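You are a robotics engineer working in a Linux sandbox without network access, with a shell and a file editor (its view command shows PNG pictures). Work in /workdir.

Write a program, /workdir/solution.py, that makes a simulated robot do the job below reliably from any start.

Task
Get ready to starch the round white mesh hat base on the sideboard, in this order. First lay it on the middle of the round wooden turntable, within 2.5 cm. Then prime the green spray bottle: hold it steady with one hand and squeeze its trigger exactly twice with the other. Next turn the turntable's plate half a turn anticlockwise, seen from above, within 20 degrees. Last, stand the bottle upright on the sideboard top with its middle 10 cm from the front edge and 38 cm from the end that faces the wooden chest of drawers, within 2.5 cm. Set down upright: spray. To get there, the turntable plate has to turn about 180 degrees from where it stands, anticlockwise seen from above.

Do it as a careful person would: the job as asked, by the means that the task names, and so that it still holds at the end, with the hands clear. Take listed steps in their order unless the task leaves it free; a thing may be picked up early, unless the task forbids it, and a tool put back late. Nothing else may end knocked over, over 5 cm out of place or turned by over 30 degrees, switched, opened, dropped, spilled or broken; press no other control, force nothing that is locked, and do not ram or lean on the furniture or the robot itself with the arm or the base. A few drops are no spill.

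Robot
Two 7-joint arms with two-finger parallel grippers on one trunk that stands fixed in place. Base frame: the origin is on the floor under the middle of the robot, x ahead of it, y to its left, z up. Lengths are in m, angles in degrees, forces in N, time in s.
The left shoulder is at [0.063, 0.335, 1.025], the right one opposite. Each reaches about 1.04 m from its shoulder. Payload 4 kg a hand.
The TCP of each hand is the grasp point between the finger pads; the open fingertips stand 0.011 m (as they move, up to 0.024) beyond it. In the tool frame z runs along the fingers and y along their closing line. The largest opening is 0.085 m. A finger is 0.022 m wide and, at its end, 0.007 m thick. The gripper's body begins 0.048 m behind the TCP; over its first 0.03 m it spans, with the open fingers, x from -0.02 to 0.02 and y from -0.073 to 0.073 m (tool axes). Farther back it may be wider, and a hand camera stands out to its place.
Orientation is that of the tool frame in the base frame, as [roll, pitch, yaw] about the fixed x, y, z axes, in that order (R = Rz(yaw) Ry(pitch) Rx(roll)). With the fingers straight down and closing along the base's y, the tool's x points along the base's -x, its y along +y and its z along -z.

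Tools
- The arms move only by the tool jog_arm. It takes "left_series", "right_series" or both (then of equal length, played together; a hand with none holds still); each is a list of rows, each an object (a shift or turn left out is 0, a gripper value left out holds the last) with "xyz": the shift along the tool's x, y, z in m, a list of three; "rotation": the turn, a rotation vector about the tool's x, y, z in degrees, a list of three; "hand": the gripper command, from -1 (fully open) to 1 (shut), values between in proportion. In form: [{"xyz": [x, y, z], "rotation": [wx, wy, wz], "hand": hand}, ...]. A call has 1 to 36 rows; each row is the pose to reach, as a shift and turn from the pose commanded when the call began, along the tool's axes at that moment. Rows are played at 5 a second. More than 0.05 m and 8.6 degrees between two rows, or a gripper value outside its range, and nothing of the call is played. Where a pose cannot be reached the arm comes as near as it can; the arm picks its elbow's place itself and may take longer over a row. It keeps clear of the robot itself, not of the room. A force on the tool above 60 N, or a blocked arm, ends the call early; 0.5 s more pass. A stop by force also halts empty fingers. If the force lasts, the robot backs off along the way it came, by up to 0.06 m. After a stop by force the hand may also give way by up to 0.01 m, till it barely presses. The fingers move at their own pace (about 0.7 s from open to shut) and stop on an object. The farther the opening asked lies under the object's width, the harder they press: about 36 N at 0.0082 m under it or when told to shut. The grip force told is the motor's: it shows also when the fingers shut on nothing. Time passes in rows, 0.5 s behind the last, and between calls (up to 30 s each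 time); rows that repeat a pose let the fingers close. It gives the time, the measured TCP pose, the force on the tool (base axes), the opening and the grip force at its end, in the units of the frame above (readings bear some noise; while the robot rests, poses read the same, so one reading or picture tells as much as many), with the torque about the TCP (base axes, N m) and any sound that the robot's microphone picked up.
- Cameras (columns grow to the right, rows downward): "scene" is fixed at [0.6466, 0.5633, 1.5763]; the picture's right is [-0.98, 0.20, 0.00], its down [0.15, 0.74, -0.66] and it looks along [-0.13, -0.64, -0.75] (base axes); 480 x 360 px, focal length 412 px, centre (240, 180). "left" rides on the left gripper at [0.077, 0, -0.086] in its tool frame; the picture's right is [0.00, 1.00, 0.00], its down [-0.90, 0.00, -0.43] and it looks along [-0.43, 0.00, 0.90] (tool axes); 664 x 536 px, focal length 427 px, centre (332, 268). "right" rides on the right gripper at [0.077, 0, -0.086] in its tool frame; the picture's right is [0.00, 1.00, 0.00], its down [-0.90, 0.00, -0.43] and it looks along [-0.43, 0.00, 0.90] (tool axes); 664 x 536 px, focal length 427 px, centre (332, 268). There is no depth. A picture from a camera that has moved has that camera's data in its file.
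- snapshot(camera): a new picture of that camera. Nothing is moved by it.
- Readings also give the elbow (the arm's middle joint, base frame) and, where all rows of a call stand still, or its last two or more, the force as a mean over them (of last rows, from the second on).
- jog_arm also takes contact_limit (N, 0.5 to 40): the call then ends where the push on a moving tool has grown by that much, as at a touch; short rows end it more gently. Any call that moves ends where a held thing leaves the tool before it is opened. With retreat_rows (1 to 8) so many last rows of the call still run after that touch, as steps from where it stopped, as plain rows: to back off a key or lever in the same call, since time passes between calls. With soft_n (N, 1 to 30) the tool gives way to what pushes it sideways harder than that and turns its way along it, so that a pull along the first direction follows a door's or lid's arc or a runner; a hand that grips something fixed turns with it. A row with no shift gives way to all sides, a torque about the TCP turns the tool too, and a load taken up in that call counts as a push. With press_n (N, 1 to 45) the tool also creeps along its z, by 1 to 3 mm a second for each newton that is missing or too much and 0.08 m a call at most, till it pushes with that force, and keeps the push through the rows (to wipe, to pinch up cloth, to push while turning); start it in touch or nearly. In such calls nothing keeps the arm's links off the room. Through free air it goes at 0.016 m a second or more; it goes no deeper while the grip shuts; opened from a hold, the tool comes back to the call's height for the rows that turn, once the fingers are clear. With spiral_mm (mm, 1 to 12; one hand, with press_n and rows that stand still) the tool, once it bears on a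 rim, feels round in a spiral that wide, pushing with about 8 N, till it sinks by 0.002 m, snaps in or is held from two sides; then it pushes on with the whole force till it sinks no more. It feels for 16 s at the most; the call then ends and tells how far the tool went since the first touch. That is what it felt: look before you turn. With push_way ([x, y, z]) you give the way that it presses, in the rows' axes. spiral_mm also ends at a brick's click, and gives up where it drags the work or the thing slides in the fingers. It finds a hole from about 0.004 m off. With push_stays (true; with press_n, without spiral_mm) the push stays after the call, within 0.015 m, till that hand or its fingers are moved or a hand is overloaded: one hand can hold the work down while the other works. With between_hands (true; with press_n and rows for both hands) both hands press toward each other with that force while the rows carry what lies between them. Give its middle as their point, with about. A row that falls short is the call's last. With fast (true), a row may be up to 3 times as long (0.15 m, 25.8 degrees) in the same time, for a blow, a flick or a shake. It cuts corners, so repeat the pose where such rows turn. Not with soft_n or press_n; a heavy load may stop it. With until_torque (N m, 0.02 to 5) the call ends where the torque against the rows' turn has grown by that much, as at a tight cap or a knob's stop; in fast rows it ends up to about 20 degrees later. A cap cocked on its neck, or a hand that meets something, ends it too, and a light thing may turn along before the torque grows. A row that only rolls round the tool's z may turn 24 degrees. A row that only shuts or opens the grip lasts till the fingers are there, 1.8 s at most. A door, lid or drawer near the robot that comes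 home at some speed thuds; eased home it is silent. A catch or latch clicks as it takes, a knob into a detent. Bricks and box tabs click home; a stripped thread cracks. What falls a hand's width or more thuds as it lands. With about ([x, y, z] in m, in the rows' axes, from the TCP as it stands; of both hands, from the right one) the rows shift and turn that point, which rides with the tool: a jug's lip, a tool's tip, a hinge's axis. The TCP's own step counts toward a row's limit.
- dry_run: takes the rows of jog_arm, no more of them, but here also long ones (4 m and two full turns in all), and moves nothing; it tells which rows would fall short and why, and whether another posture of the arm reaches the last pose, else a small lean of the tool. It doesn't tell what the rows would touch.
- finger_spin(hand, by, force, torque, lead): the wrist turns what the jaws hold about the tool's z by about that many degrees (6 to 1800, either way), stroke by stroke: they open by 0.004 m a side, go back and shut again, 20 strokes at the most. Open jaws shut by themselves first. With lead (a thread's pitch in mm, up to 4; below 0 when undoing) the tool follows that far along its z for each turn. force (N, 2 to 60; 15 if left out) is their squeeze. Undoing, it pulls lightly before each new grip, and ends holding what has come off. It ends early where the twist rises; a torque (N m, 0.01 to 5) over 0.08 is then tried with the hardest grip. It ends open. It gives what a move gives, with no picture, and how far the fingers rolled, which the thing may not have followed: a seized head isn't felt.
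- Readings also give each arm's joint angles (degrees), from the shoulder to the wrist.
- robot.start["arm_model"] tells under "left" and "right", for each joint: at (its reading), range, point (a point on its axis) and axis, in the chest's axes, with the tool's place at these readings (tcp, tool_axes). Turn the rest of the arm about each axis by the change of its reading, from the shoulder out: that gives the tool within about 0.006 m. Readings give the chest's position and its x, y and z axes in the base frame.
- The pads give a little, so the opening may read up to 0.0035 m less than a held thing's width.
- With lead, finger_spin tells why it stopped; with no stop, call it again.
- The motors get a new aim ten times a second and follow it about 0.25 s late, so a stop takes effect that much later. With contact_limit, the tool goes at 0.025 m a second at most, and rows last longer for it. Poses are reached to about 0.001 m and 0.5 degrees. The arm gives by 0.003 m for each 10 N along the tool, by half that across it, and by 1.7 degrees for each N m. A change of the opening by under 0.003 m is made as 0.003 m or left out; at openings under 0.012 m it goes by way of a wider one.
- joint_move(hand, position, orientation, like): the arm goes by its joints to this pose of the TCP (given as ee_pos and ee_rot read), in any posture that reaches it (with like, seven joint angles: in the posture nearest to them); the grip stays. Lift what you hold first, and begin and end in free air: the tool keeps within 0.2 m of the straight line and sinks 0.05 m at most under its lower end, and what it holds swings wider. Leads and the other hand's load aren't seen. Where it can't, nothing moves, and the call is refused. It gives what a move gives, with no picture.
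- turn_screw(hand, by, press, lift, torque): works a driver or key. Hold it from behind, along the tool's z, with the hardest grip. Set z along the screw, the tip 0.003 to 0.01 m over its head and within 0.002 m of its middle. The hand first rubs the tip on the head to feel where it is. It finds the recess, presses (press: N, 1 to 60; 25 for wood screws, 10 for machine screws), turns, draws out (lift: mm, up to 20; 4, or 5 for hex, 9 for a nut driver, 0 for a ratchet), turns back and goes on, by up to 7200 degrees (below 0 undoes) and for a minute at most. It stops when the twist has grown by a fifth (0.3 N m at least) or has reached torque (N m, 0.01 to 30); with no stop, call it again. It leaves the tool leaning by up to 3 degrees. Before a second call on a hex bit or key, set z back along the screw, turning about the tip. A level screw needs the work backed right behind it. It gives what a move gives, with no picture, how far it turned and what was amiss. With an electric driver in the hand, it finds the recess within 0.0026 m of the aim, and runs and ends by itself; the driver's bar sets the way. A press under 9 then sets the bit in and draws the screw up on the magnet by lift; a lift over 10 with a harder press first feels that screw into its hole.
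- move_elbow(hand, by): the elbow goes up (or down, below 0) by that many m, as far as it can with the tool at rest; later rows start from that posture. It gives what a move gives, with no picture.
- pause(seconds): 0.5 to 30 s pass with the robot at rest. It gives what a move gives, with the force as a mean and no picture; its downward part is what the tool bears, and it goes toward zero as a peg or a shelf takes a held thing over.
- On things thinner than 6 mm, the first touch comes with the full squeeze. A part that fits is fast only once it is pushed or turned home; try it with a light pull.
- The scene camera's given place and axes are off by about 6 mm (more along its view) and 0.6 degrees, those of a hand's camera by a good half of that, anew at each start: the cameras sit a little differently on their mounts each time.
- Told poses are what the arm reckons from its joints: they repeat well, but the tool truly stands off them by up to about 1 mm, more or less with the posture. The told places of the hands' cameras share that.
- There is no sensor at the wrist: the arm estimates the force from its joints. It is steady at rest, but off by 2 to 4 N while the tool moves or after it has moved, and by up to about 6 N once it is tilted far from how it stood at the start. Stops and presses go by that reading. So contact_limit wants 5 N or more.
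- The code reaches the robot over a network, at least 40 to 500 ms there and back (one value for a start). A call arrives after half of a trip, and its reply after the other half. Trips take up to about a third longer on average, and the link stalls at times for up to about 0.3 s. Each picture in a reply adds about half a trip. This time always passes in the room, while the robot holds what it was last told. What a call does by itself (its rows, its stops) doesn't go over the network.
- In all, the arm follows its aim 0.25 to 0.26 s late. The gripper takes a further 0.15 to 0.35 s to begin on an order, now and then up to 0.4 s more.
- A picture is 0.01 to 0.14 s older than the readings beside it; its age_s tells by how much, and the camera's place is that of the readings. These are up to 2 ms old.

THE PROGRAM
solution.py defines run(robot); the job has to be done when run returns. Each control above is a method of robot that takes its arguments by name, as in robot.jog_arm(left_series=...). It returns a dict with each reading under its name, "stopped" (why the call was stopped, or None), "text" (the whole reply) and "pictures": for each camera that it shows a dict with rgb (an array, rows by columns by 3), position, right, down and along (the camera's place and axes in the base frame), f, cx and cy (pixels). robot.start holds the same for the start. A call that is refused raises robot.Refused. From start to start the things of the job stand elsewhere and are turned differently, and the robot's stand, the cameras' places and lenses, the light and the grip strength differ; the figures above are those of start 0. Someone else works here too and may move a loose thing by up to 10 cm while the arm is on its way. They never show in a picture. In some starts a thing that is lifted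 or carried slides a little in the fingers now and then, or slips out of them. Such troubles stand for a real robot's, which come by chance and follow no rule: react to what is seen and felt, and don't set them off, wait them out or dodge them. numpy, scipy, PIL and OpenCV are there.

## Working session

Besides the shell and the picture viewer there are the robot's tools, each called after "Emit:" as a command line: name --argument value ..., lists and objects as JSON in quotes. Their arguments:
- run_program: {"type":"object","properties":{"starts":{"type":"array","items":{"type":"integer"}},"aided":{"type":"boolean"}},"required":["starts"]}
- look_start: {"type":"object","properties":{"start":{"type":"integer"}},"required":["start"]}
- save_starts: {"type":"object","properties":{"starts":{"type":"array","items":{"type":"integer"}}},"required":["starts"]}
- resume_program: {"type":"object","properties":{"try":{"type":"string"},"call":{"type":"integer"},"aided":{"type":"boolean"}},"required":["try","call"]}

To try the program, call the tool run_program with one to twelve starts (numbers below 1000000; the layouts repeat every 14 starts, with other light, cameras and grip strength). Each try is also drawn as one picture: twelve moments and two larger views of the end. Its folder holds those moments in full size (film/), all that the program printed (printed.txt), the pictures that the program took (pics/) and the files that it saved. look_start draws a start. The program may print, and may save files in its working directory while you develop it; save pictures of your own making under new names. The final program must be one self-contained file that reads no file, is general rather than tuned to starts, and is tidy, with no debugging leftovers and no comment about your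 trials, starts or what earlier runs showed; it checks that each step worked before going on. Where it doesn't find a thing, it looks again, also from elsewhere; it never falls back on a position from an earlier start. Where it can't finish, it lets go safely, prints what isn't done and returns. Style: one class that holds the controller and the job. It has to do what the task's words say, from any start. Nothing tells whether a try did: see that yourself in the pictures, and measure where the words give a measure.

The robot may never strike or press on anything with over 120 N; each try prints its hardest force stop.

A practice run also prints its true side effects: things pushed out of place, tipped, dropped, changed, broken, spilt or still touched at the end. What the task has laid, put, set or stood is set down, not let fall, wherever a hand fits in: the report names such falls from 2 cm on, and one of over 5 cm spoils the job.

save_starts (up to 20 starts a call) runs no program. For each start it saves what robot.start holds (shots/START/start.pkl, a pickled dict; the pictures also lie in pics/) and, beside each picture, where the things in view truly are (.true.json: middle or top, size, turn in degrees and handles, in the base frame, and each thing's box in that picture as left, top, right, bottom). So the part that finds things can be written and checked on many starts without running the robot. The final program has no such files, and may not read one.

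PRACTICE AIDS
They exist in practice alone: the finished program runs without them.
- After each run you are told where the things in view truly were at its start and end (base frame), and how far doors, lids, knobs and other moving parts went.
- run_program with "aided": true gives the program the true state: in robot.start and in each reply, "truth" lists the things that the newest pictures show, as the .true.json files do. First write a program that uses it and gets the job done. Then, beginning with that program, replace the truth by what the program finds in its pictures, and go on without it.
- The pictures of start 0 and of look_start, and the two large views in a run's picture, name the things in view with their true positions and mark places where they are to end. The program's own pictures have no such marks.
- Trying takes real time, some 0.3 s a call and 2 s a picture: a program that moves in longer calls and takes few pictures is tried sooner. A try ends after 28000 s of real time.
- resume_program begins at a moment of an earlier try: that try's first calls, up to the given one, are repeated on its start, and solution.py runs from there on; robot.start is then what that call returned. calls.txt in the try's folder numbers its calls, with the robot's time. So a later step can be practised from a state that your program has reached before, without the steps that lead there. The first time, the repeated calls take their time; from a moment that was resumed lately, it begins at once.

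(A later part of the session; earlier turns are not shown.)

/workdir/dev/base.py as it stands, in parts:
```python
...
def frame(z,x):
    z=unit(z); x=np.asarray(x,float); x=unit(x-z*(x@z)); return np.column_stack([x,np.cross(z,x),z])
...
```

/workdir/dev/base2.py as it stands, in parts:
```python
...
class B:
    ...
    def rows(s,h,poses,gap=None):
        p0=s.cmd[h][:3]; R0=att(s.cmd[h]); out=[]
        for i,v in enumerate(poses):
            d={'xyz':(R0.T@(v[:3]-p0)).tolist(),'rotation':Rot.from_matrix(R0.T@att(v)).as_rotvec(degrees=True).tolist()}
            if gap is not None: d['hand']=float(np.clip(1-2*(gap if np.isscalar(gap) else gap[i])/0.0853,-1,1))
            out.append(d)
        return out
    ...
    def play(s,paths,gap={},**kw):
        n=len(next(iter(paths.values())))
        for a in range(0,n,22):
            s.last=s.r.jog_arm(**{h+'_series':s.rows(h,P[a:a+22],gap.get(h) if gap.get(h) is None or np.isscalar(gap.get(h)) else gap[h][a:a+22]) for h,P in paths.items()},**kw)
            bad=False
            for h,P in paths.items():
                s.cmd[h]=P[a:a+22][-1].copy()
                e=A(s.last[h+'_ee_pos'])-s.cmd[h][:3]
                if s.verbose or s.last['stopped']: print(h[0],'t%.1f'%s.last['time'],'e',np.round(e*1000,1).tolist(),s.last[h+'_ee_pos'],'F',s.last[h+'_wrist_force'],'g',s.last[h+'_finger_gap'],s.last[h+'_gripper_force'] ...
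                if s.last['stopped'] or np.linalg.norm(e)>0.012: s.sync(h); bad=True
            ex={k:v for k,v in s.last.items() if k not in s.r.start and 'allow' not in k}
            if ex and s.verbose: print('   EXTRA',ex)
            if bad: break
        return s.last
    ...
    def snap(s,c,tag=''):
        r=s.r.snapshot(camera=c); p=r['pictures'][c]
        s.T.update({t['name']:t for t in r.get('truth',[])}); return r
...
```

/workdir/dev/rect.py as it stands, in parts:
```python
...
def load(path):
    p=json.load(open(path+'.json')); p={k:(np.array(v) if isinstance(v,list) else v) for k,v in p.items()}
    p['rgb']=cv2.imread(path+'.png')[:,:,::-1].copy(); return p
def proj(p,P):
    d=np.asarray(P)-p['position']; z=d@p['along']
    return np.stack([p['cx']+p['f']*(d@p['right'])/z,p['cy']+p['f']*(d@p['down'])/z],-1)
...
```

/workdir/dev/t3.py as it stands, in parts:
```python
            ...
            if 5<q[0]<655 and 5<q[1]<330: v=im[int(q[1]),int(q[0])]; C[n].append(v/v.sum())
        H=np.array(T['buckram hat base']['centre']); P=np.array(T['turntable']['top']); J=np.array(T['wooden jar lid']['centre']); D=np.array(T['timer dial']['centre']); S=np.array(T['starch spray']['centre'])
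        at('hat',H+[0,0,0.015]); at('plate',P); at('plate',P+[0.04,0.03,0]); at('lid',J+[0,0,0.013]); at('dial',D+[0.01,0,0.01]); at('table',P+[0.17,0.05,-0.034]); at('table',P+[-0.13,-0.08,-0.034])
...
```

```bash
cd /workdir; cat > dev/core.py <<'E'
"""Get a hat base ready for starching.

Lay it on the turntable, prime the spray bottle, turn the plate half a turn and
stand the bottle at its place. Lengths are in m, angles in degrees.

A hand's pose is [x, y, z, tilt_x, tilt_y, spin]: the TCP, the lean of the fingers
from straight down toward +x and +y, and the direction of the hand's camera about
the vertical. The spin is never wrapped, so that it tells how far the wrist is wound.
"""
import itertools

import cv2
import numpy as np
from scipy.optimize import minimize
from scipy.spatial.transform import Rotation

# The robot.
HANDS = {"left": 1, "right": -1}
SHOULDER = np.array([0.063, 0.335, 1.025])
WRIST_TO_TCP = 0.31
WRIST_REACH = 0.712
OPEN = 0.0853

# The sideboard, and the bottle's place from its front edge and its end.
TOP = 0.80
DEPTH = 0.42
SAFE_Z = TOP + 0.30
BOTTLE_PLACE = (0.10, -0.38)

# Round things: radius and height.
PLATE = (0.109, 0.034)
HAT = (0.056, 0.029)
JAR = (0.049, 0.180)
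TIMER = (0.030, 0.062)
KNOB = (0.009, 0.058)
KNOB_ORBIT = 0.095

# The hat base is wider than the jaws: the shut fingers of both hands pinch its wall.
PINCH_LEAN = 25
PINCH_HEIGHT = 0.016
PINCH_CLEAR = 0.067
PINCH_TIGHT = 0.047

# The bottle, from the foot of its axis, with x from the nozzle toward the tail.
BOTTLE_MIDDLE = -0.005
BOTTLE_LIFT = 0.010
HEAD_HEIGHT = 0.214
HEAD_GAPS = (0.019, 0.029)
TRIGGER_HEIGHT = 0.162
COLLAR_BACK = 0.0165
TRIGGER_FREE_GAP = 0.064
TRIGGER_HOME_GAP = 0.052

# From where both hands look over the top: x, y, z and the forward lean.
OUTLOOKS = (
    {"left": (0.58, 0.22, 1.20, 32), "right": (0.58, -0.12, 1.20, 32)},
    {"left": (0.56, 0.12, 1.22, 52), "right": (0.56, -0.24, 1.22, 52)},
    {"left": (0.60, 0.32, 1.24, 40), "right": (0.60, -0.02, 1.24, 40)},
    {"left": (0.52, 0.02, 1.24, 34), "right": (0.58, -0.34, 1.24, 40)},
)


class HatStarching:
    """The controller of both arms and the job that they do."""

    def __init__(self, robot):
        self.robot = robot
        self.reading = robot.start
        self.aim = {hand: np.array([0, 0, 0, 0, 0, -180.0 * side]) for hand, side in HANDS.items()}
        for hand in HANDS:
            self.adopt_pose(hand)
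        self.white = {}
        self.bottle_parts = self.bottle_shape()
        self.board = None         # the sideboard's front corner at the chest: x, y, yaw
        self.cloth_edge = None    # how far along the sideboard the pressing board begins
        self.plate = None         # x, y
        self.knob = None          # its direction from the plate's middle
        self.hat = None           # x, y and the height of what it lies on
        self.bottle = None        # x, y, yaw
        self.jar = None
        self.timer = None
        self.grip = None          # of the right hand on the bottle's head: heading from the bottle's, lean
        self.squeezes = 0

    # ------------------------------------------------------------------ geometry

    @staticmethod
    def turned(vector, angle):
        c, s = np.cos(np.radians(angle)), np.sin(np.radians(angle))
        return np.asarray(vector, float) @ np.array([[c, s], [-s, c]])

    @staticmethod
    def wrapped(angle):
        return (angle + 180) % 360 - 180

    @staticmethod
    def bearing(vector):
        return np.degrees(np.arctan2(vector[1], vector[0]))

    @staticmethod
    def axes(pose):
        """The tool's axes, as columns, for one pose or for many."""
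        pose = np.asarray(pose, float)
        zero = np.zeros_like(pose[..., 0])
        tilt = Rotation.from_rotvec(np.stack([pose[..., 4], -pose[..., 3], zero], -1), degrees=True)
        spin = Rotation.from_rotvec(np.stack([zero, zero, pose[..., 5]], -1), degrees=True)
        return (tilt * spin).as_matrix() * [1, -1, -1]

    def pose_at(self, point, tilt, spin, tool_point=(0, 0, 0)):
        """The pose that brings a point of the tool to a point of the room."""
        pose = np.array([*point, *tilt, spin], float)
        pose[:3] -= self.axes(pose) @ tool_point
        return pose

    def shifted(self, pose, up=0.0, back=0.0):
        """The pose raised, and drawn back along its fingers."""
        pose = pose.copy()
        pose[:3] += [0, 0, up] - back * self.axes(pose)[:, 2]
        return pose

    def within(self, frame, points):
        """Points of the room's plan in a frame (x, y, yaw)."""
        return self.turned(np.asarray(points)[..., :2] - frame[:2], -frame[2])

    def outside(self, frame, points):
        """Points of a frame (x, y, yaw) in the room's plan."""
        return frame[:2] + self.turned(points, frame[2])

    # -------------------------------------------------------------------- motion

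    def adopt_pose(self, hand):
        """Take the measured pose as the one from which the next rows start."""
        axes = Rotation.from_euler("xyz", self.reading[hand + "_ee_rot"], degrees=True).as_matrix()
        lean = np.degrees(np.arccos(np.clip(-axes[2, 2], -1, 1)))
        pose = np.array([*self.reading[hand + "_ee_pos"], *self.turned([lean, 0], self.bearing(axes[:, 2])), 0])
        spin = -self.bearing(self.axes(pose).T @ axes[:, 0])
        pose[5] = self.aim[hand][5] + self.wrapped(spin - self.aim[hand][5])
        self.aim[hand] = pose

    def miss(self, hand):
        return np.linalg.norm(np.array(self.reading[hand + "_ee_pos"]) - self.aim[hand][:3])

    def gap(self, hand):
        return self.reading[hand + "_finger_gap"]

    def rows(self, hand, poses, gaps):
        origin, axes = self.aim[hand][:3], self.axes(self.aim[hand])
        rows = []
        for pose, gap in zip(poses, gaps):
            turn = Rotation.from_matrix(axes.T @ self.axes(pose)).as_rotvec(degrees=True)
            rows.append({"xyz": ((pose[:3] - origin) @ axes).tolist(), "rotation": turn.tolist()})
            if gap is not None:
                rows[-1]["hand"] = float(np.clip(1 - 2 * gap / OPEN, -1, 1))
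        return rows

    def play(self, paths, gaps=None, **options):
        """Play a pose a row for each hand named; tell whether the hands got through."""
        count = len(next(iter(paths.values())))
        gaps = {hand: np.broadcast_to((gaps or {}).get(hand), count) for hand in paths}
        for part in np.array_split(np.arange(count), -(-count // 22)):
            series = {hand + "_series": self.rows(hand, np.asarray(path)[part], gaps[hand][part])
                      for hand, path in paths.items()}
            self.reading = self.robot.jog_arm(**series, **options)
            for hand, path in paths.items():
                self.aim[hand] = np.array(path[part[-1]])
            short = any(key.split()[0] in paths and "out of reach" in key for key in self.reading)
            if self.reading["stopped"] or short or max(map(self.miss, paths)) > 0.012:
                for hand in paths:
                    self.adopt_pose(hand)
                return False
        return True

    def move(self, *goals, step=0.04, gaps=None, **options):
        """Go in straight legs through the goals, each of which gives a pose for the same hands."""
        paths = {hand: [self.aim[hand]] for hand in goals[0]}
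        for goal in goals:
            legs = {hand: (path[-1], goal[hand] - path[-1]) for hand, path in paths.items()}
            size = max(max(np.linalg.norm(leg[:3]) / step, np.linalg.norm(leg[3:5]) / 7.5 + abs(leg[5]) / 8)
                       for _, leg in legs.values())
            count = max(1, int(np.ceil(size)))
            for hand, (start, leg) in legs.items():
                paths[hand] += [start + leg * k / count for k in range(1, count + 1)]
        return self.play({hand: path[1:] for hand, path in paths.items()}, gaps, **options)

    def travel(self, goal, gaps=None):
        """Take empty hands up, across above all the things, and down to the goal."""
        def aloft(poses):
            return {hand: self.shifted(poses[hand], up=max(0, SAFE_Z - poses[hand][2])) for hand in goal}

        for _ in range(2):
            for hand in goal:
                if self.miss(hand) > 0.002:
                    self.adopt_pose(hand)
            if self.move(aloft(self.aim), aloft(goal), goal, gaps=gaps):
                return True
        return False

    def set_gap(self, hand, gap):
        self.play({hand: [self.aim[hand]] * 3}, {hand: gap})

    def park(self, hand):
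        self.travel({hand: np.array([0.45, 0.30 * HANDS[hand], 1.18, 25, 0, 0])}, {hand: OPEN})

    # ----------------------------------------------------------------- clearance

    @staticmethod
    def hand_balls(gap):
        """Balls (x, y, z, radius; tool frame) that cover a hand and its wrist."""
        spread = gap / OPEN
        tip = 0.011 + 0.013 * np.sqrt(max(0.0, 1 - spread ** 2))
        balls = [(0, 0, z, 0.041) for z in np.arange(-0.33, -0.11, 0.03)]
        balls += [(-0.042, 0, -0.103, 0.026), (0.080, 0, -0.101, 0.025)]
        for side in (1, -1):
            balls += [(x, side * (gap / 2 + 0.004), tip - 0.004, 0.005) for x in (-0.007, 0.007)]
            balls += [(x, side * (gap / 2 + 0.006), tip - z, 0.008) for x in (-0.004, 0.004) for z in (0.015, 0.028)]
            balls += [(0, side * (gap / 2 + 0.017), tip - 0.052, 0.018),
                      (0, side * (0.046 + 0.012 * spread), -0.062 - 0.016 * spread, 0.019),
                      (0, side * 0.018, -0.075, 0.024), (0.060, side * 0.027, -0.153, 0.025)]
        return np.array(balls)

    def posts(self, skip):
        """The known things as upright cylinders: x, y, radius and the z of the top."""
        posts = []
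        for name, (radius, height) in (("plate", PLATE), ("jar", JAR), ("timer", TIMER)):
            if name not in skip and getattr(self, name) is not None:
                posts.append((*getattr(self, name), radius + 0.001, TOP + height))
        if "knob" not in skip:
            posts.append((*self.knob_point(self.knob)[:2], KNOB[0] + 0.001, TOP + sum(KNOB)))
        if "hat" not in skip:
            posts.append((*self.hat[:2], HAT[0] + 0.003, self.hat[2] + HAT[1]))
        if "bottle" not in skip:
            posts += [(*self.outside(self.bottle, [x, 0]), radius, TOP + 0.225)
                      for x, radius in ((-0.044, 0.016), (-0.014, 0.027), (0.014, 0.027))]
        return np.array(posts)

    def clearance(self, points, radii, skip):
        """For each row of balls, the least room to the things, the wall and the chest of drawers."""
        def distance(aside, above):
            return np.hypot(np.maximum(aside, 0), np.maximum(above, 0)) + np.minimum(np.maximum(aside, above), 0)

        posts = self.posts(skip)
        aside = np.linalg.norm(points[..., None, :2] - posts[:, :2], axis=-1) - posts[:, 2]
        room = distance(aside, points[..., None, 2] - posts[:, 3]).min(-1)
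        inward, along = np.moveaxis(self.within(self.board, points), -1, 0)
        room = np.minimum(room, DEPTH + 0.01 - inward)
        room = np.minimum(room, distance(np.maximum(0.09 - along, -0.05 - inward), points[..., 2] - TOP - 0.27))
        if self.cloth_edge is not None:
            room = np.minimum(room, distance(along - self.cloth_edge, points[..., 2] - TOP - 0.02))
        return (room - radii).min(-1)

    def hand_room(self, hand, poses, gap, skip=()):
        """For each pose, the hand's clearance; far below zero where the arm does not reach it."""
        poses = np.array(poses)
        axes, balls = self.axes(poses), self.hand_balls(gap)
        points = poses[:, None, :3] + balls[:, :3] @ axes.transpose(0, 2, 1)
        wrists = poses[:, :3] - WRIST_TO_TCP * axes[:, :, 2]
        reached = np.linalg.norm(wrists - SHOULDER * [1, HANDS[hand], 1], axis=1) < WRIST_REACH
        return np.where(reached, self.clearance(points, balls[:, 3], skip), -1.0)

    @staticmethod
    def crowding(room):
        """The cost of a way with these clearances: none from 25 mm on, 1 at a touch, and rising."""
        lack = np.maximum(0, 1 - np.asarray(room) / 0.025) ** 2
        return 0.7 * lack.max() + 0.3 * lack.mean()

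    # -------------------------------------------------------------------- vision

    def photo(self, camera):
        """A new picture, white-balanced on the pale furniture and sorted by colour."""
        view = dict(self.robot.snapshot(camera=camera)["pictures"][camera])
        rgb = cv2.GaussianBlur(view["rgb"].astype(np.float32), (0, 0), 0.8) + 1
        if camera not in self.white:
            pixels = rgb[:330].reshape(-1, 3)
            pale = pixels[(pixels.min(1) > 0.64 * pixels.max(1)) & (pixels.max(1) > 70)]
            self.white[camera] = 3 * np.median(pale / pale.sum(1, keepdims=True), 0)
        rgb /= self.white[camera]
        r, g, b = np.moveaxis(rgb / rgb.sum(2, keepdims=True), 2, 0)
        lit = rgb.max(2) > 25
        orange = lit & (b < 0.17) & (g > 0.26) & (r > g + 0.08)
        view["shade"] = np.log(rgb + 10)
        view["colours"] = {
            "green": (rgb[..., 1] > 14) & (g > 0.40) & (g > r + 0.07),
            "orange": orange,
            "red": lit & (g < 0.25) & (r > 0.48),
            "wood": lit & ~orange & (r - b > 0.11) & (g > 0.29) & (r > g),
            "pale": (rgb.max(2) > 50) & (r - b < 0.04) & (r - b > -0.09) & (abs(g - 0.333) < 0.025),
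            "dark": rgb.max(2) < 60,
        }
        return view

    @staticmethod
    def project(view, points):
        rays = points - view["position"]
        depth = np.maximum(rays @ view["along"], 1e-3)
        return np.stack([view["cx"] - 0.5 + view["f"] * (rays @ view["right"]) / depth,
                         view["cy"] - 0.5 + view["f"] * (rays @ view["down"]) / depth], -1)

    def sample(self, view, image, points, border=cv2.BORDER_CONSTANT):
        """An image of the view, read where a grid of points of the room shows in it."""
        pixels = np.clip(self.project(view, points), -2000, 2000).astype(np.float32)
        return cv2.remap(image.astype(np.float32), pixels, None, cv2.INTER_LINEAR, borderMode=border)

    @staticmethod
    def level_grid(centre, span, z, step):
        offsets = step * np.arange(-round(span / step), round(span / step) + 1)
        x, y = np.meshgrid(centre[0] + offsets, centre[1] + offsets, indexing="ij")
        return np.stack([x, y, np.full_like(x, z)], -1)

    def edge_field(self, view, grid, step, faint):
        """Over a level grid, twice the direction of the edges as a complex number, near 1 in size if clear."""
        pixels = step * view["f"] / abs(view["position"][2] - grid[0, 0, 2])
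        shade = cv2.GaussianBlur(view["shade"], (0, 0), max(0.3, 0.5 * pixels))
        dx, dy = np.gradient(self.sample(view, shade, grid, cv2.BORDER_REPLICATE), axis=(0, 1))
        seen = cv2.erode(self.sample(view, np.ones(shade.shape[:2]), grid), np.ones((3, 3))) > 0.99
        return seen * ((dx + 1j * dy) ** 2).mean(2) / ((dx ** 2 + dy ** 2).mean(2) + faint ** 2)

    def disc_scores(self, view, grid, step, radius, colour):
        """How well a level disc of this size and colour fits at each point of the grid, from 0 to 1."""
        def gathered(image, kernel):
            return cv2.filter2D(image.astype(np.float32), -1, kernel.astype(np.float32),
                                borderType=cv2.BORDER_CONSTANT)

        offsets = self.level_grid((0, 0), radius + 3 * step, 0, step) @ [1, 1j, 0]
        ring = np.exp(-0.5 * ((abs(offsets) - radius) / step) ** 2)
        ring = ring / ring.sum() * np.exp(2j * np.angle(offsets))
        inner = abs(offsets) < 0.85 * radius
        edges = self.edge_field(view, grid, step, 0.02)
        outline = gathered(edges.real, ring.real) + gathered(edges.imag, ring.imag)
        filled = gathered(self.sample(view, view["colours"][colour], grid), inner / inner.sum())
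        return np.maximum(outline, 0) * np.clip((filled - 0.3) / 0.3, 0, 1)

    def find_disc(self, views, radius, z, colour, near, span, least, step=0.002, orbit=None):
        """The middle of a level disc and how well it fits, or None. With orbit, it lies that far from near."""
        grid = self.level_grid(near, span + radius, z, step)
        away = np.linalg.norm(grid[..., :2] - near[:2], axis=-1)
        allowed = away < span if orbit is None else abs(away - orbit) < 0.008
        scores = [allowed * self.disc_scores(view, grid, step, radius, colour) for view in views]
        joint = cv2.GaussianBlur(sum(score ** 3 for score in scores), (0, 0), 0.003 / step)
        middle = grid[np.unravel_index(joint.argmax(), joint.shape)]
        close = np.linalg.norm(grid - middle, axis=-1) < 0.009
        peaks = np.array([(score * close).max() for score in scores])
        if peaks.max() < least:
            return None
        places = []
        for score, peak in zip(scores, peaks):
            weight = np.maximum(score * close - 0.8 * peak, 0) + 1e-9 * close
            places.append(np.tensordot(weight, grid[..., :2], 2) / weight.sum())
        return np.average(places, 0, peaks ** 4), peaks.max()

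    def find_board(self, views):
        """The corner of the top's front edge and of its end at the chest: the first lines out from the plate."""
        step = 0.002
        grid = self.level_grid(self.plate, 0.42, TOP, step)
        fields, weights = [], []
        for view in views:
            plain = cv2.erode((~view["colours"]["dark"]).astype(np.uint8), np.ones((9, 9)))
            fields.append(self.edge_field(view, grid, step, 0.008))
            weights.append(self.sample(view, plain, grid))

        def lines(yaw, front):
            inward, along = np.moveaxis(self.within(np.array([*self.plate, yaw]), grid), -1, 0)
            offset, band = (-inward, (along > -0.3) & (along < 0.1)) if front else (along, abs(inward - 0.03) < 0.13)
            band = band & (offset > PLATE[0] + 0.012) & (offset < 0.34)
            bins = np.round(offset[band] / step).astype(int)
            across = np.exp(-2j * np.radians(yaw)) * (1 if front else -1)
            agree = count = 0
            for field, weight in zip(fields, weights):
                weight = weight[band] if front else field[band] != 0
                agree = agree + np.bincount(bins, (field[band] * across).real * weight)
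                count = count + np.bincount(bins, weight)
            return agree / (count + 40)

        def first(profile):
            strong = np.flatnonzero(profile > max(0.2, 0.55 * profile.max()))
            return step * (strong[0] + profile[strong[0]:strong[0] + 4].argmax()) if len(strong) else None

        yaw = max(np.arange(-12, 13), key=lambda yaw: lines(yaw, True).max() + lines(yaw, False).max())
        front, end = first(lines(yaw, True)), first(lines(yaw, False))
        if front is None or end is None:
            return None
        board = np.array([*(self.plate + self.turned([-front, end], yaw)), yaw])
        chest = self.level_grid(self.outside(board, [0.15, 0.17]), 0.05, TOP, 0.01)
        wooden = max(self.sample(view, view["colours"]["wood"], chest).mean() for view in views)
        return board if wooden > 0.1 else None

    def find_cloth_edge(self, views):
        """Where along the sideboard the pressing board begins, going by the red cloth on it."""
        grid = self.level_grid(self.outside(self.board, [0.2, -0.6]), 0.3, TOP + 0.02, 0.005)
        red = np.any([self.sample(view, view["colours"]["red"], grid) > 0.5 for view in views], 0)
        cloth = cv2.morphologyEx(red.astype(np.uint8), cv2.MORPH_OPEN, np.ones((21, 21))) > 0
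        return self.within(self.board, grid[cloth])[:, 1].max() + 0.045 if cloth.any() else None

    @staticmethod
    def bottle_shape():
        """The bottle as convex parts, each a colour and its corner points."""
        def rounded(*levels, power=1.0):
            turn = np.linspace(0, 2 * np.pi, 20, endpoint=False)
            c, s = (np.sign(v) * abs(v) ** power for v in (np.cos(turn), np.sin(turn)))
            return np.vstack([np.column_stack([a * c, b * s, np.full(20, z)]) for a, b, z in levels])

        def slab(half, *outline):
            return np.array([(x, y, z) for x, z in outline for y in (-half, half)])

        return [
            ("green", rounded((0.040, 0.025, 0.004), (0.040, 0.025, 0.080), power=0.7)),
            ("green", rounded((0.040, 0.025, 0.080), (0.031, 0.020, 0.105), (0.015, 0.015, 0.135), power=0.85)),
            ("green", rounded((0.014, 0.014, 0.135), (0.014, 0.014, 0.160))),
            ("orange", rounded((0.017, 0.017, 0.160), (0.017, 0.017, 0.180))),
            ("orange", rounded((0.011, 0.011, 0.180), (0.011, 0.011, 0.190))),
            ("orange", slab(0.0065, (-0.041, 0.200), (-0.030, 0.198), (-0.0385, 0.175), (-0.0465, 0.175))),
            ("orange", slab(0.0065, (-0.0465, 0.175), (-0.0385, 0.175), (-0.036, 0.154), (-0.042, 0.153))),
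            ("white", slab(0.012, (-0.041, 0.202), (-0.041, 0.223), (0.030, 0.222), (0.040, 0.190), (0.0, 0.190))),
            ("orange", slab(0.008, (-0.059, 0.206), (-0.059, 0.222), (-0.042, 0.222), (-0.042, 0.206))),
        ]

    def bottle_overlap(self, view, place):
        """How well the upright bottle at this place covers the green and the orange of a view, from 0 to 1."""
        parts = [(colour, np.column_stack([self.outside(place, points[:, :2]), TOP + points[:, 2]]))
                 for colour, points in self.bottle_parts]
        parts.sort(key=lambda part: -np.linalg.norm(part[1].mean(0) - view["position"]))
        codes = {"green": 1, "orange": 2, "white": 0}
        drawn = np.zeros(view["shade"].shape[:2], np.uint8)
        for colour, points in parts:
            pixels = np.clip(self.project(view, points), -4000, 4000)
            cv2.fillConvexPoly(drawn, cv2.convexHull(np.int32(16 * pixels)), codes[colour], shift=4)
        overlap = 0.0
        for colour in ("green", "orange"):
            seen, expected = view["colours"][colour], drawn == codes[colour]
            both = np.count_nonzero(seen & expected)
            unseen = np.count_nonzero(expected & ~view["colours"]["dark"] & ~seen)
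            overlap += 0.5 * both / (np.count_nonzero(seen) + 0.5 * unseen + 50)
        return overlap

    def find_bottle(self, views, guess=None, least=0.55):
        """The bottle's place (x, y, yaw) if it stands upright in the views, else None."""
        def misfit(place):
            return -sum(self.bottle_overlap(view, place) for view in views)

        if guess is None:
            grid = self.level_grid((0.75, -0.1), 0.45, TOP, 0.005)
            votes = sum(self.sample(view, view["colours"][colour], grid + [0, 0, z]) for view in views
                        for colour, z in (("green", 0.05), ("green", 0.08), ("green", 0.11), ("green", 0.14),
                                          ("orange", 0.17)))
            votes = cv2.GaussianBlur(votes, (0, 0), 1.5)
            foot = grid[np.unravel_index(votes.argmax(), votes.shape)][:2]
            guess = min((np.array([*foot, yaw]) for yaw in range(-180, 180, 20)), key=misfit)
        for size in (1.0, 0.3):
            simplex = guess + size * np.vstack([[0, 0, 0], np.diag([0.01, 0.01, 12.0])])
            guess = minimize(misfit, guess, method="Nelder-Mead",
                             options={"initial_simplex": simplex, "maxfev": 70}).x
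        if max(self.bottle_overlap(view, guess) for view in views) < least:
            return None
        return np.array([*guess[:2], self.wrapped(guess[2])])

    def find_hat(self, views, near, span):
        """The hat base's middle and the height of what it lies on, or None."""
        finds = []
        for z in (TOP, TOP + PLATE[1]):
            found = self.find_disc(views, HAT[0], z + HAT[1], "pale", near, span, 0.3)
            if found and (np.linalg.norm(found[0] - self.plate) < PLATE[0]) == (z > TOP):
                finds.append((found[1], *found[0], z))
        return np.array(max(finds)[1:]) if finds else None

    def find_knob(self, views):
        found = self.find_disc(views, KNOB[0], TOP + KNOB[1], "wood", self.plate, PLATE[0], 0.3, 0.0008, KNOB_ORBIT)
        return self.bearing(found[0] - self.plate) if found else None

    def knob_point(self, angle):
        return np.array([*(self.plate + self.turned([KNOB_ORBIT, 0], angle)), TOP + KNOB[1]])

    def read_views(self, views):
        """Place everything from views over the whole top; tell what is missing."""
        def disc(thing, colour, least):
            found = self.find_disc(views, thing[0], TOP + thing[1], colour, np.array([0.72, 0.0]), 0.48, least)
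            return found[0] if found else None

        self.plate = disc(PLATE, "wood", 0.4)
        if self.plate is None:
            return "turntable"
        if self.board is None:
            self.board = self.find_board(views)
        if self.board is None:
            return "sideboard's edges"
        self.jar, self.timer = disc(JAR, "wood", 0.4), disc(TIMER, "red", 0.35)
        self.cloth_edge = self.find_cloth_edge(views)
        self.knob = self.find_knob(views)
        self.hat = self.find_hat(views, self.outside(self.board, [DEPTH / 2, -0.33]), 0.4)
        self.bottle = self.find_bottle(views)
        for name, place in (("turntable's knob", self.knob), ("hat base", self.hat), ("upright bottle", self.bottle)):
            if place is None:
                return name
        return None

    def survey(self):
        """Look over the top with both hands, from further places while something is missing."""
        views = []
        for count, outlook in enumerate(OUTLOOKS, 1):
            self.travel({hand: np.array([*place, 0, 0]) for hand, place in outlook.items()},
                        dict.fromkeys(HANDS, OPEN))
            views += [self.photo(hand) for hand in HANDS]
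            if count > 1:
                missing = self.read_views(views[-4:])
                if missing is None:
                    return
        raise RuntimeError(f"the {missing} could not be found")
E
cat > dev/t4.py <<'E'
import pickle,glob,numpy as np,cv2,sys,time
sys.path.insert(0,'/workdir/dev')
from core import *
class Fake:
    def __init__(s,start): s.start=start
    def snapshot(s,camera): return {'pictures':{camera:s.pic}}
fs=sorted(glob.glob('/workdir/runs/*_start1[01]?/survey.pkl'),key=lambda f:f.split('start')[1])
for f in fs:
    d=pickle.load(open(f,'rb')); T=d['T']; r=Fake(d['start']); j=HatStarching(r); V=[]
    for tag,c,p in d['pics']: r.pic=p; V.append(j.photo(c))
    Q=[]; fd=j.find_disc
    def spy(*a,**k):
        o=fd(*a,**k); Q.append(round(float(o[1]),2) if o else None); return o
    j.find_disc=spy
    t=time.time(); m=j.read_views(V)
    e=lambda a,b: None if a is None else np.round((np.array(a[:2])-np.array(b[:2]))*1000).astype(int).tolist()
    P=np.array(T['turntable']['top'][:2])
    print(f.split('start')[1][:3],m,'%.1fs'%(time.time()-t),'P',e(j.plate,P),'B',e(j.board,P+[-.17,.16]),None if j.board is None else j.board[2],'J',e(j.jar,T['wooden jar lid']['centre']),'T',e(j.timer,T['timer dial']['centre']),'H',e(j.hat,T['buckram hat base']['centre']),'S',e(j.bottle,np.array(T['starch spray']['centre'])+[.0095,0,0]),None if j.bottle is None else (round(j.bottle[2]),[round(j.bottle_overlap(v,j.bottle),2) for v in V]),'K',j.knob and round(j.knob),'C',j.cloth_edge and round(j.cloth_edge,2),Q)
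E
python3 dev/t4.py
```

```text
100 None 3.2s P [5, 1] B [56, 5] -2.0 J [1, -1] T [-3, -3] H [0, -1] S [1, -3] (177, [np.float64(0.26), np.float64(0.45), np.float64(0.56), np.float64(0.49)]) K -179 C -0.66 [0.87, 0.77, 0.89, 0.68, 0.77, 0.64]
101 None 3.1s P [-6, 0] B [0, 2] 0.0 J [-2, -2] T [-1, -1] H [-5, -1] S [-4, -3] (-3, [np.float64(0.05), np.float64(0.77), np.float64(0.77), np.float64(0.74)]) K -179 C -0.65 [0.87, 0.78, 0.87, 0.65, 0.72, 0.67]
102 None 2.9s P [2, -6] B [4, -5] -1.0 J [1, -2] T [-2, 0] H [1, -2] S [-14, -4] (-137, [np.float64(0.34), np.float64(0.61), np.float64(0.49), np.float64(0.51)]) K 179 C -0.64 [0.87, 0.74, 0.9, 0.71, 0.7, 0.63]
103 None 3.1s P [1, -3] B [-1, 1] 0.0 J [-2, -7] T [-4, -6] H [-1, -6] S [-27, -4] (132, [np.float64(0.0), np.float64(0.63), np.float64(0.22), np.float64(0.48)]) K -178 C -0.67 [0.83, 0.75, 0.87, 0.67, 0.74, 0.66]
104 sideboard's edges 1.0s P [-1, -5] B None None J None T None H None S None None K None C None [0.87]
105 upright bottle 3.0s P [0, -6] B [-2, -6] 0.0 J [-1, -1] T [-1, 2] H [0, 2] S None None K -179 C -0.64 [0.86, 0.77, 0.9, 0.75, 0.73, 0.63]
106 None 3.0s P [-3, -1] B [-1, -3] 0.0 J [-4, -2] T [-3, 3] H [0, 0] S [-3, -3] (-4, [np.float64(0.0), np.float64(0.86), np.float64(0.81), np.float64(0.77)]) K -179 C -0.64 [0.87, 0.75, 0.89, 0.67, 0.77, 0.65]
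107 None 3.0s P [-2, 2] B [-4, 4] 0.0 J [-2, 2] T [-3, 5] H [-2, 2] S [-2, 2] (-2, [np.float64(0.29), np.float64(0.82), np.float64(0.76), np.float64(0.78)]) K -179 C -0.65 [0.87, 0.77, 0.88, 0.69, 0.72, 0.59]
108 None 3.2s P [-4, -3] B [-4, -7] 0.0 J [-6, 0] T [-2, -2] H [-3, -1] S [-2, 1] (3, [np.float64(0.62), np.float64(0.83), np.float64(0.73), np.float64(0.82)]) K -178 C -0.64 [0.85, 0.77, 0.89, 0.73, 0.72, 0.72]
109 None 3.2s P [1, -1] B [3, -3] 0.0 J [2, 4] T [-2, 4] H [2, 2] S [3, 0] (-3, [np.float64(0.0), np.float64(0.82), np.float64(0.41), np.float64(0.8)]) K -178 C -0.64 [0.86, 0.78, 0.85, 0.56, 0.75, 0.66]
110 sideboard's edges 1.1s P [1, 4] B None None J None T None H None S None None K None C None [0.86]
111 None 3.1s P [-1, -2] B [-3, -4] 0.0 J [-1, -3] T [-5, 2] H [-2, -1] S [-4, 0] (-1, [np.float64(0.15), np.float64(0.68), np.float64(0.67), np.float64(0.65)]) K -180 C -0.64 [0.83, 0.8, 0.87, 0.7, 0.76, 0.65]
112 None 3.2s P [1, -2] B [1, -6] 0.0 J [1, 1] T [-1, 1] H [2, 0] S [1, -1] (-2, [np.float64(0.0), np.float64(0.81), np.float64(0.42), np.float64(0.78)]) K -180 C -0.64 [0.88, 0.79, 0.89, 0.64, 0.74, 0.58]
113 upright bottle 3.1s P [-3, 2] B [-1, 2] 0.0 J [-3, 2] T [2, 2] H [3, 1] S None None K -179 C -0.65 [0.87, 0.72, 0.9, 0.71, 0.77, 0.69]
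```

```bash
cd /workdir; ls; ls dev; wc -l dev/core.py
```

```text
dev
pics
runs
shots
solution.py
start0
base.py
base2.py
core.py
m.png
mont.py
rect.py
scene0.png
scene1.png
t1.py
t2.py
t3.py
t4.py
tab.py
505 dev/core.py
```

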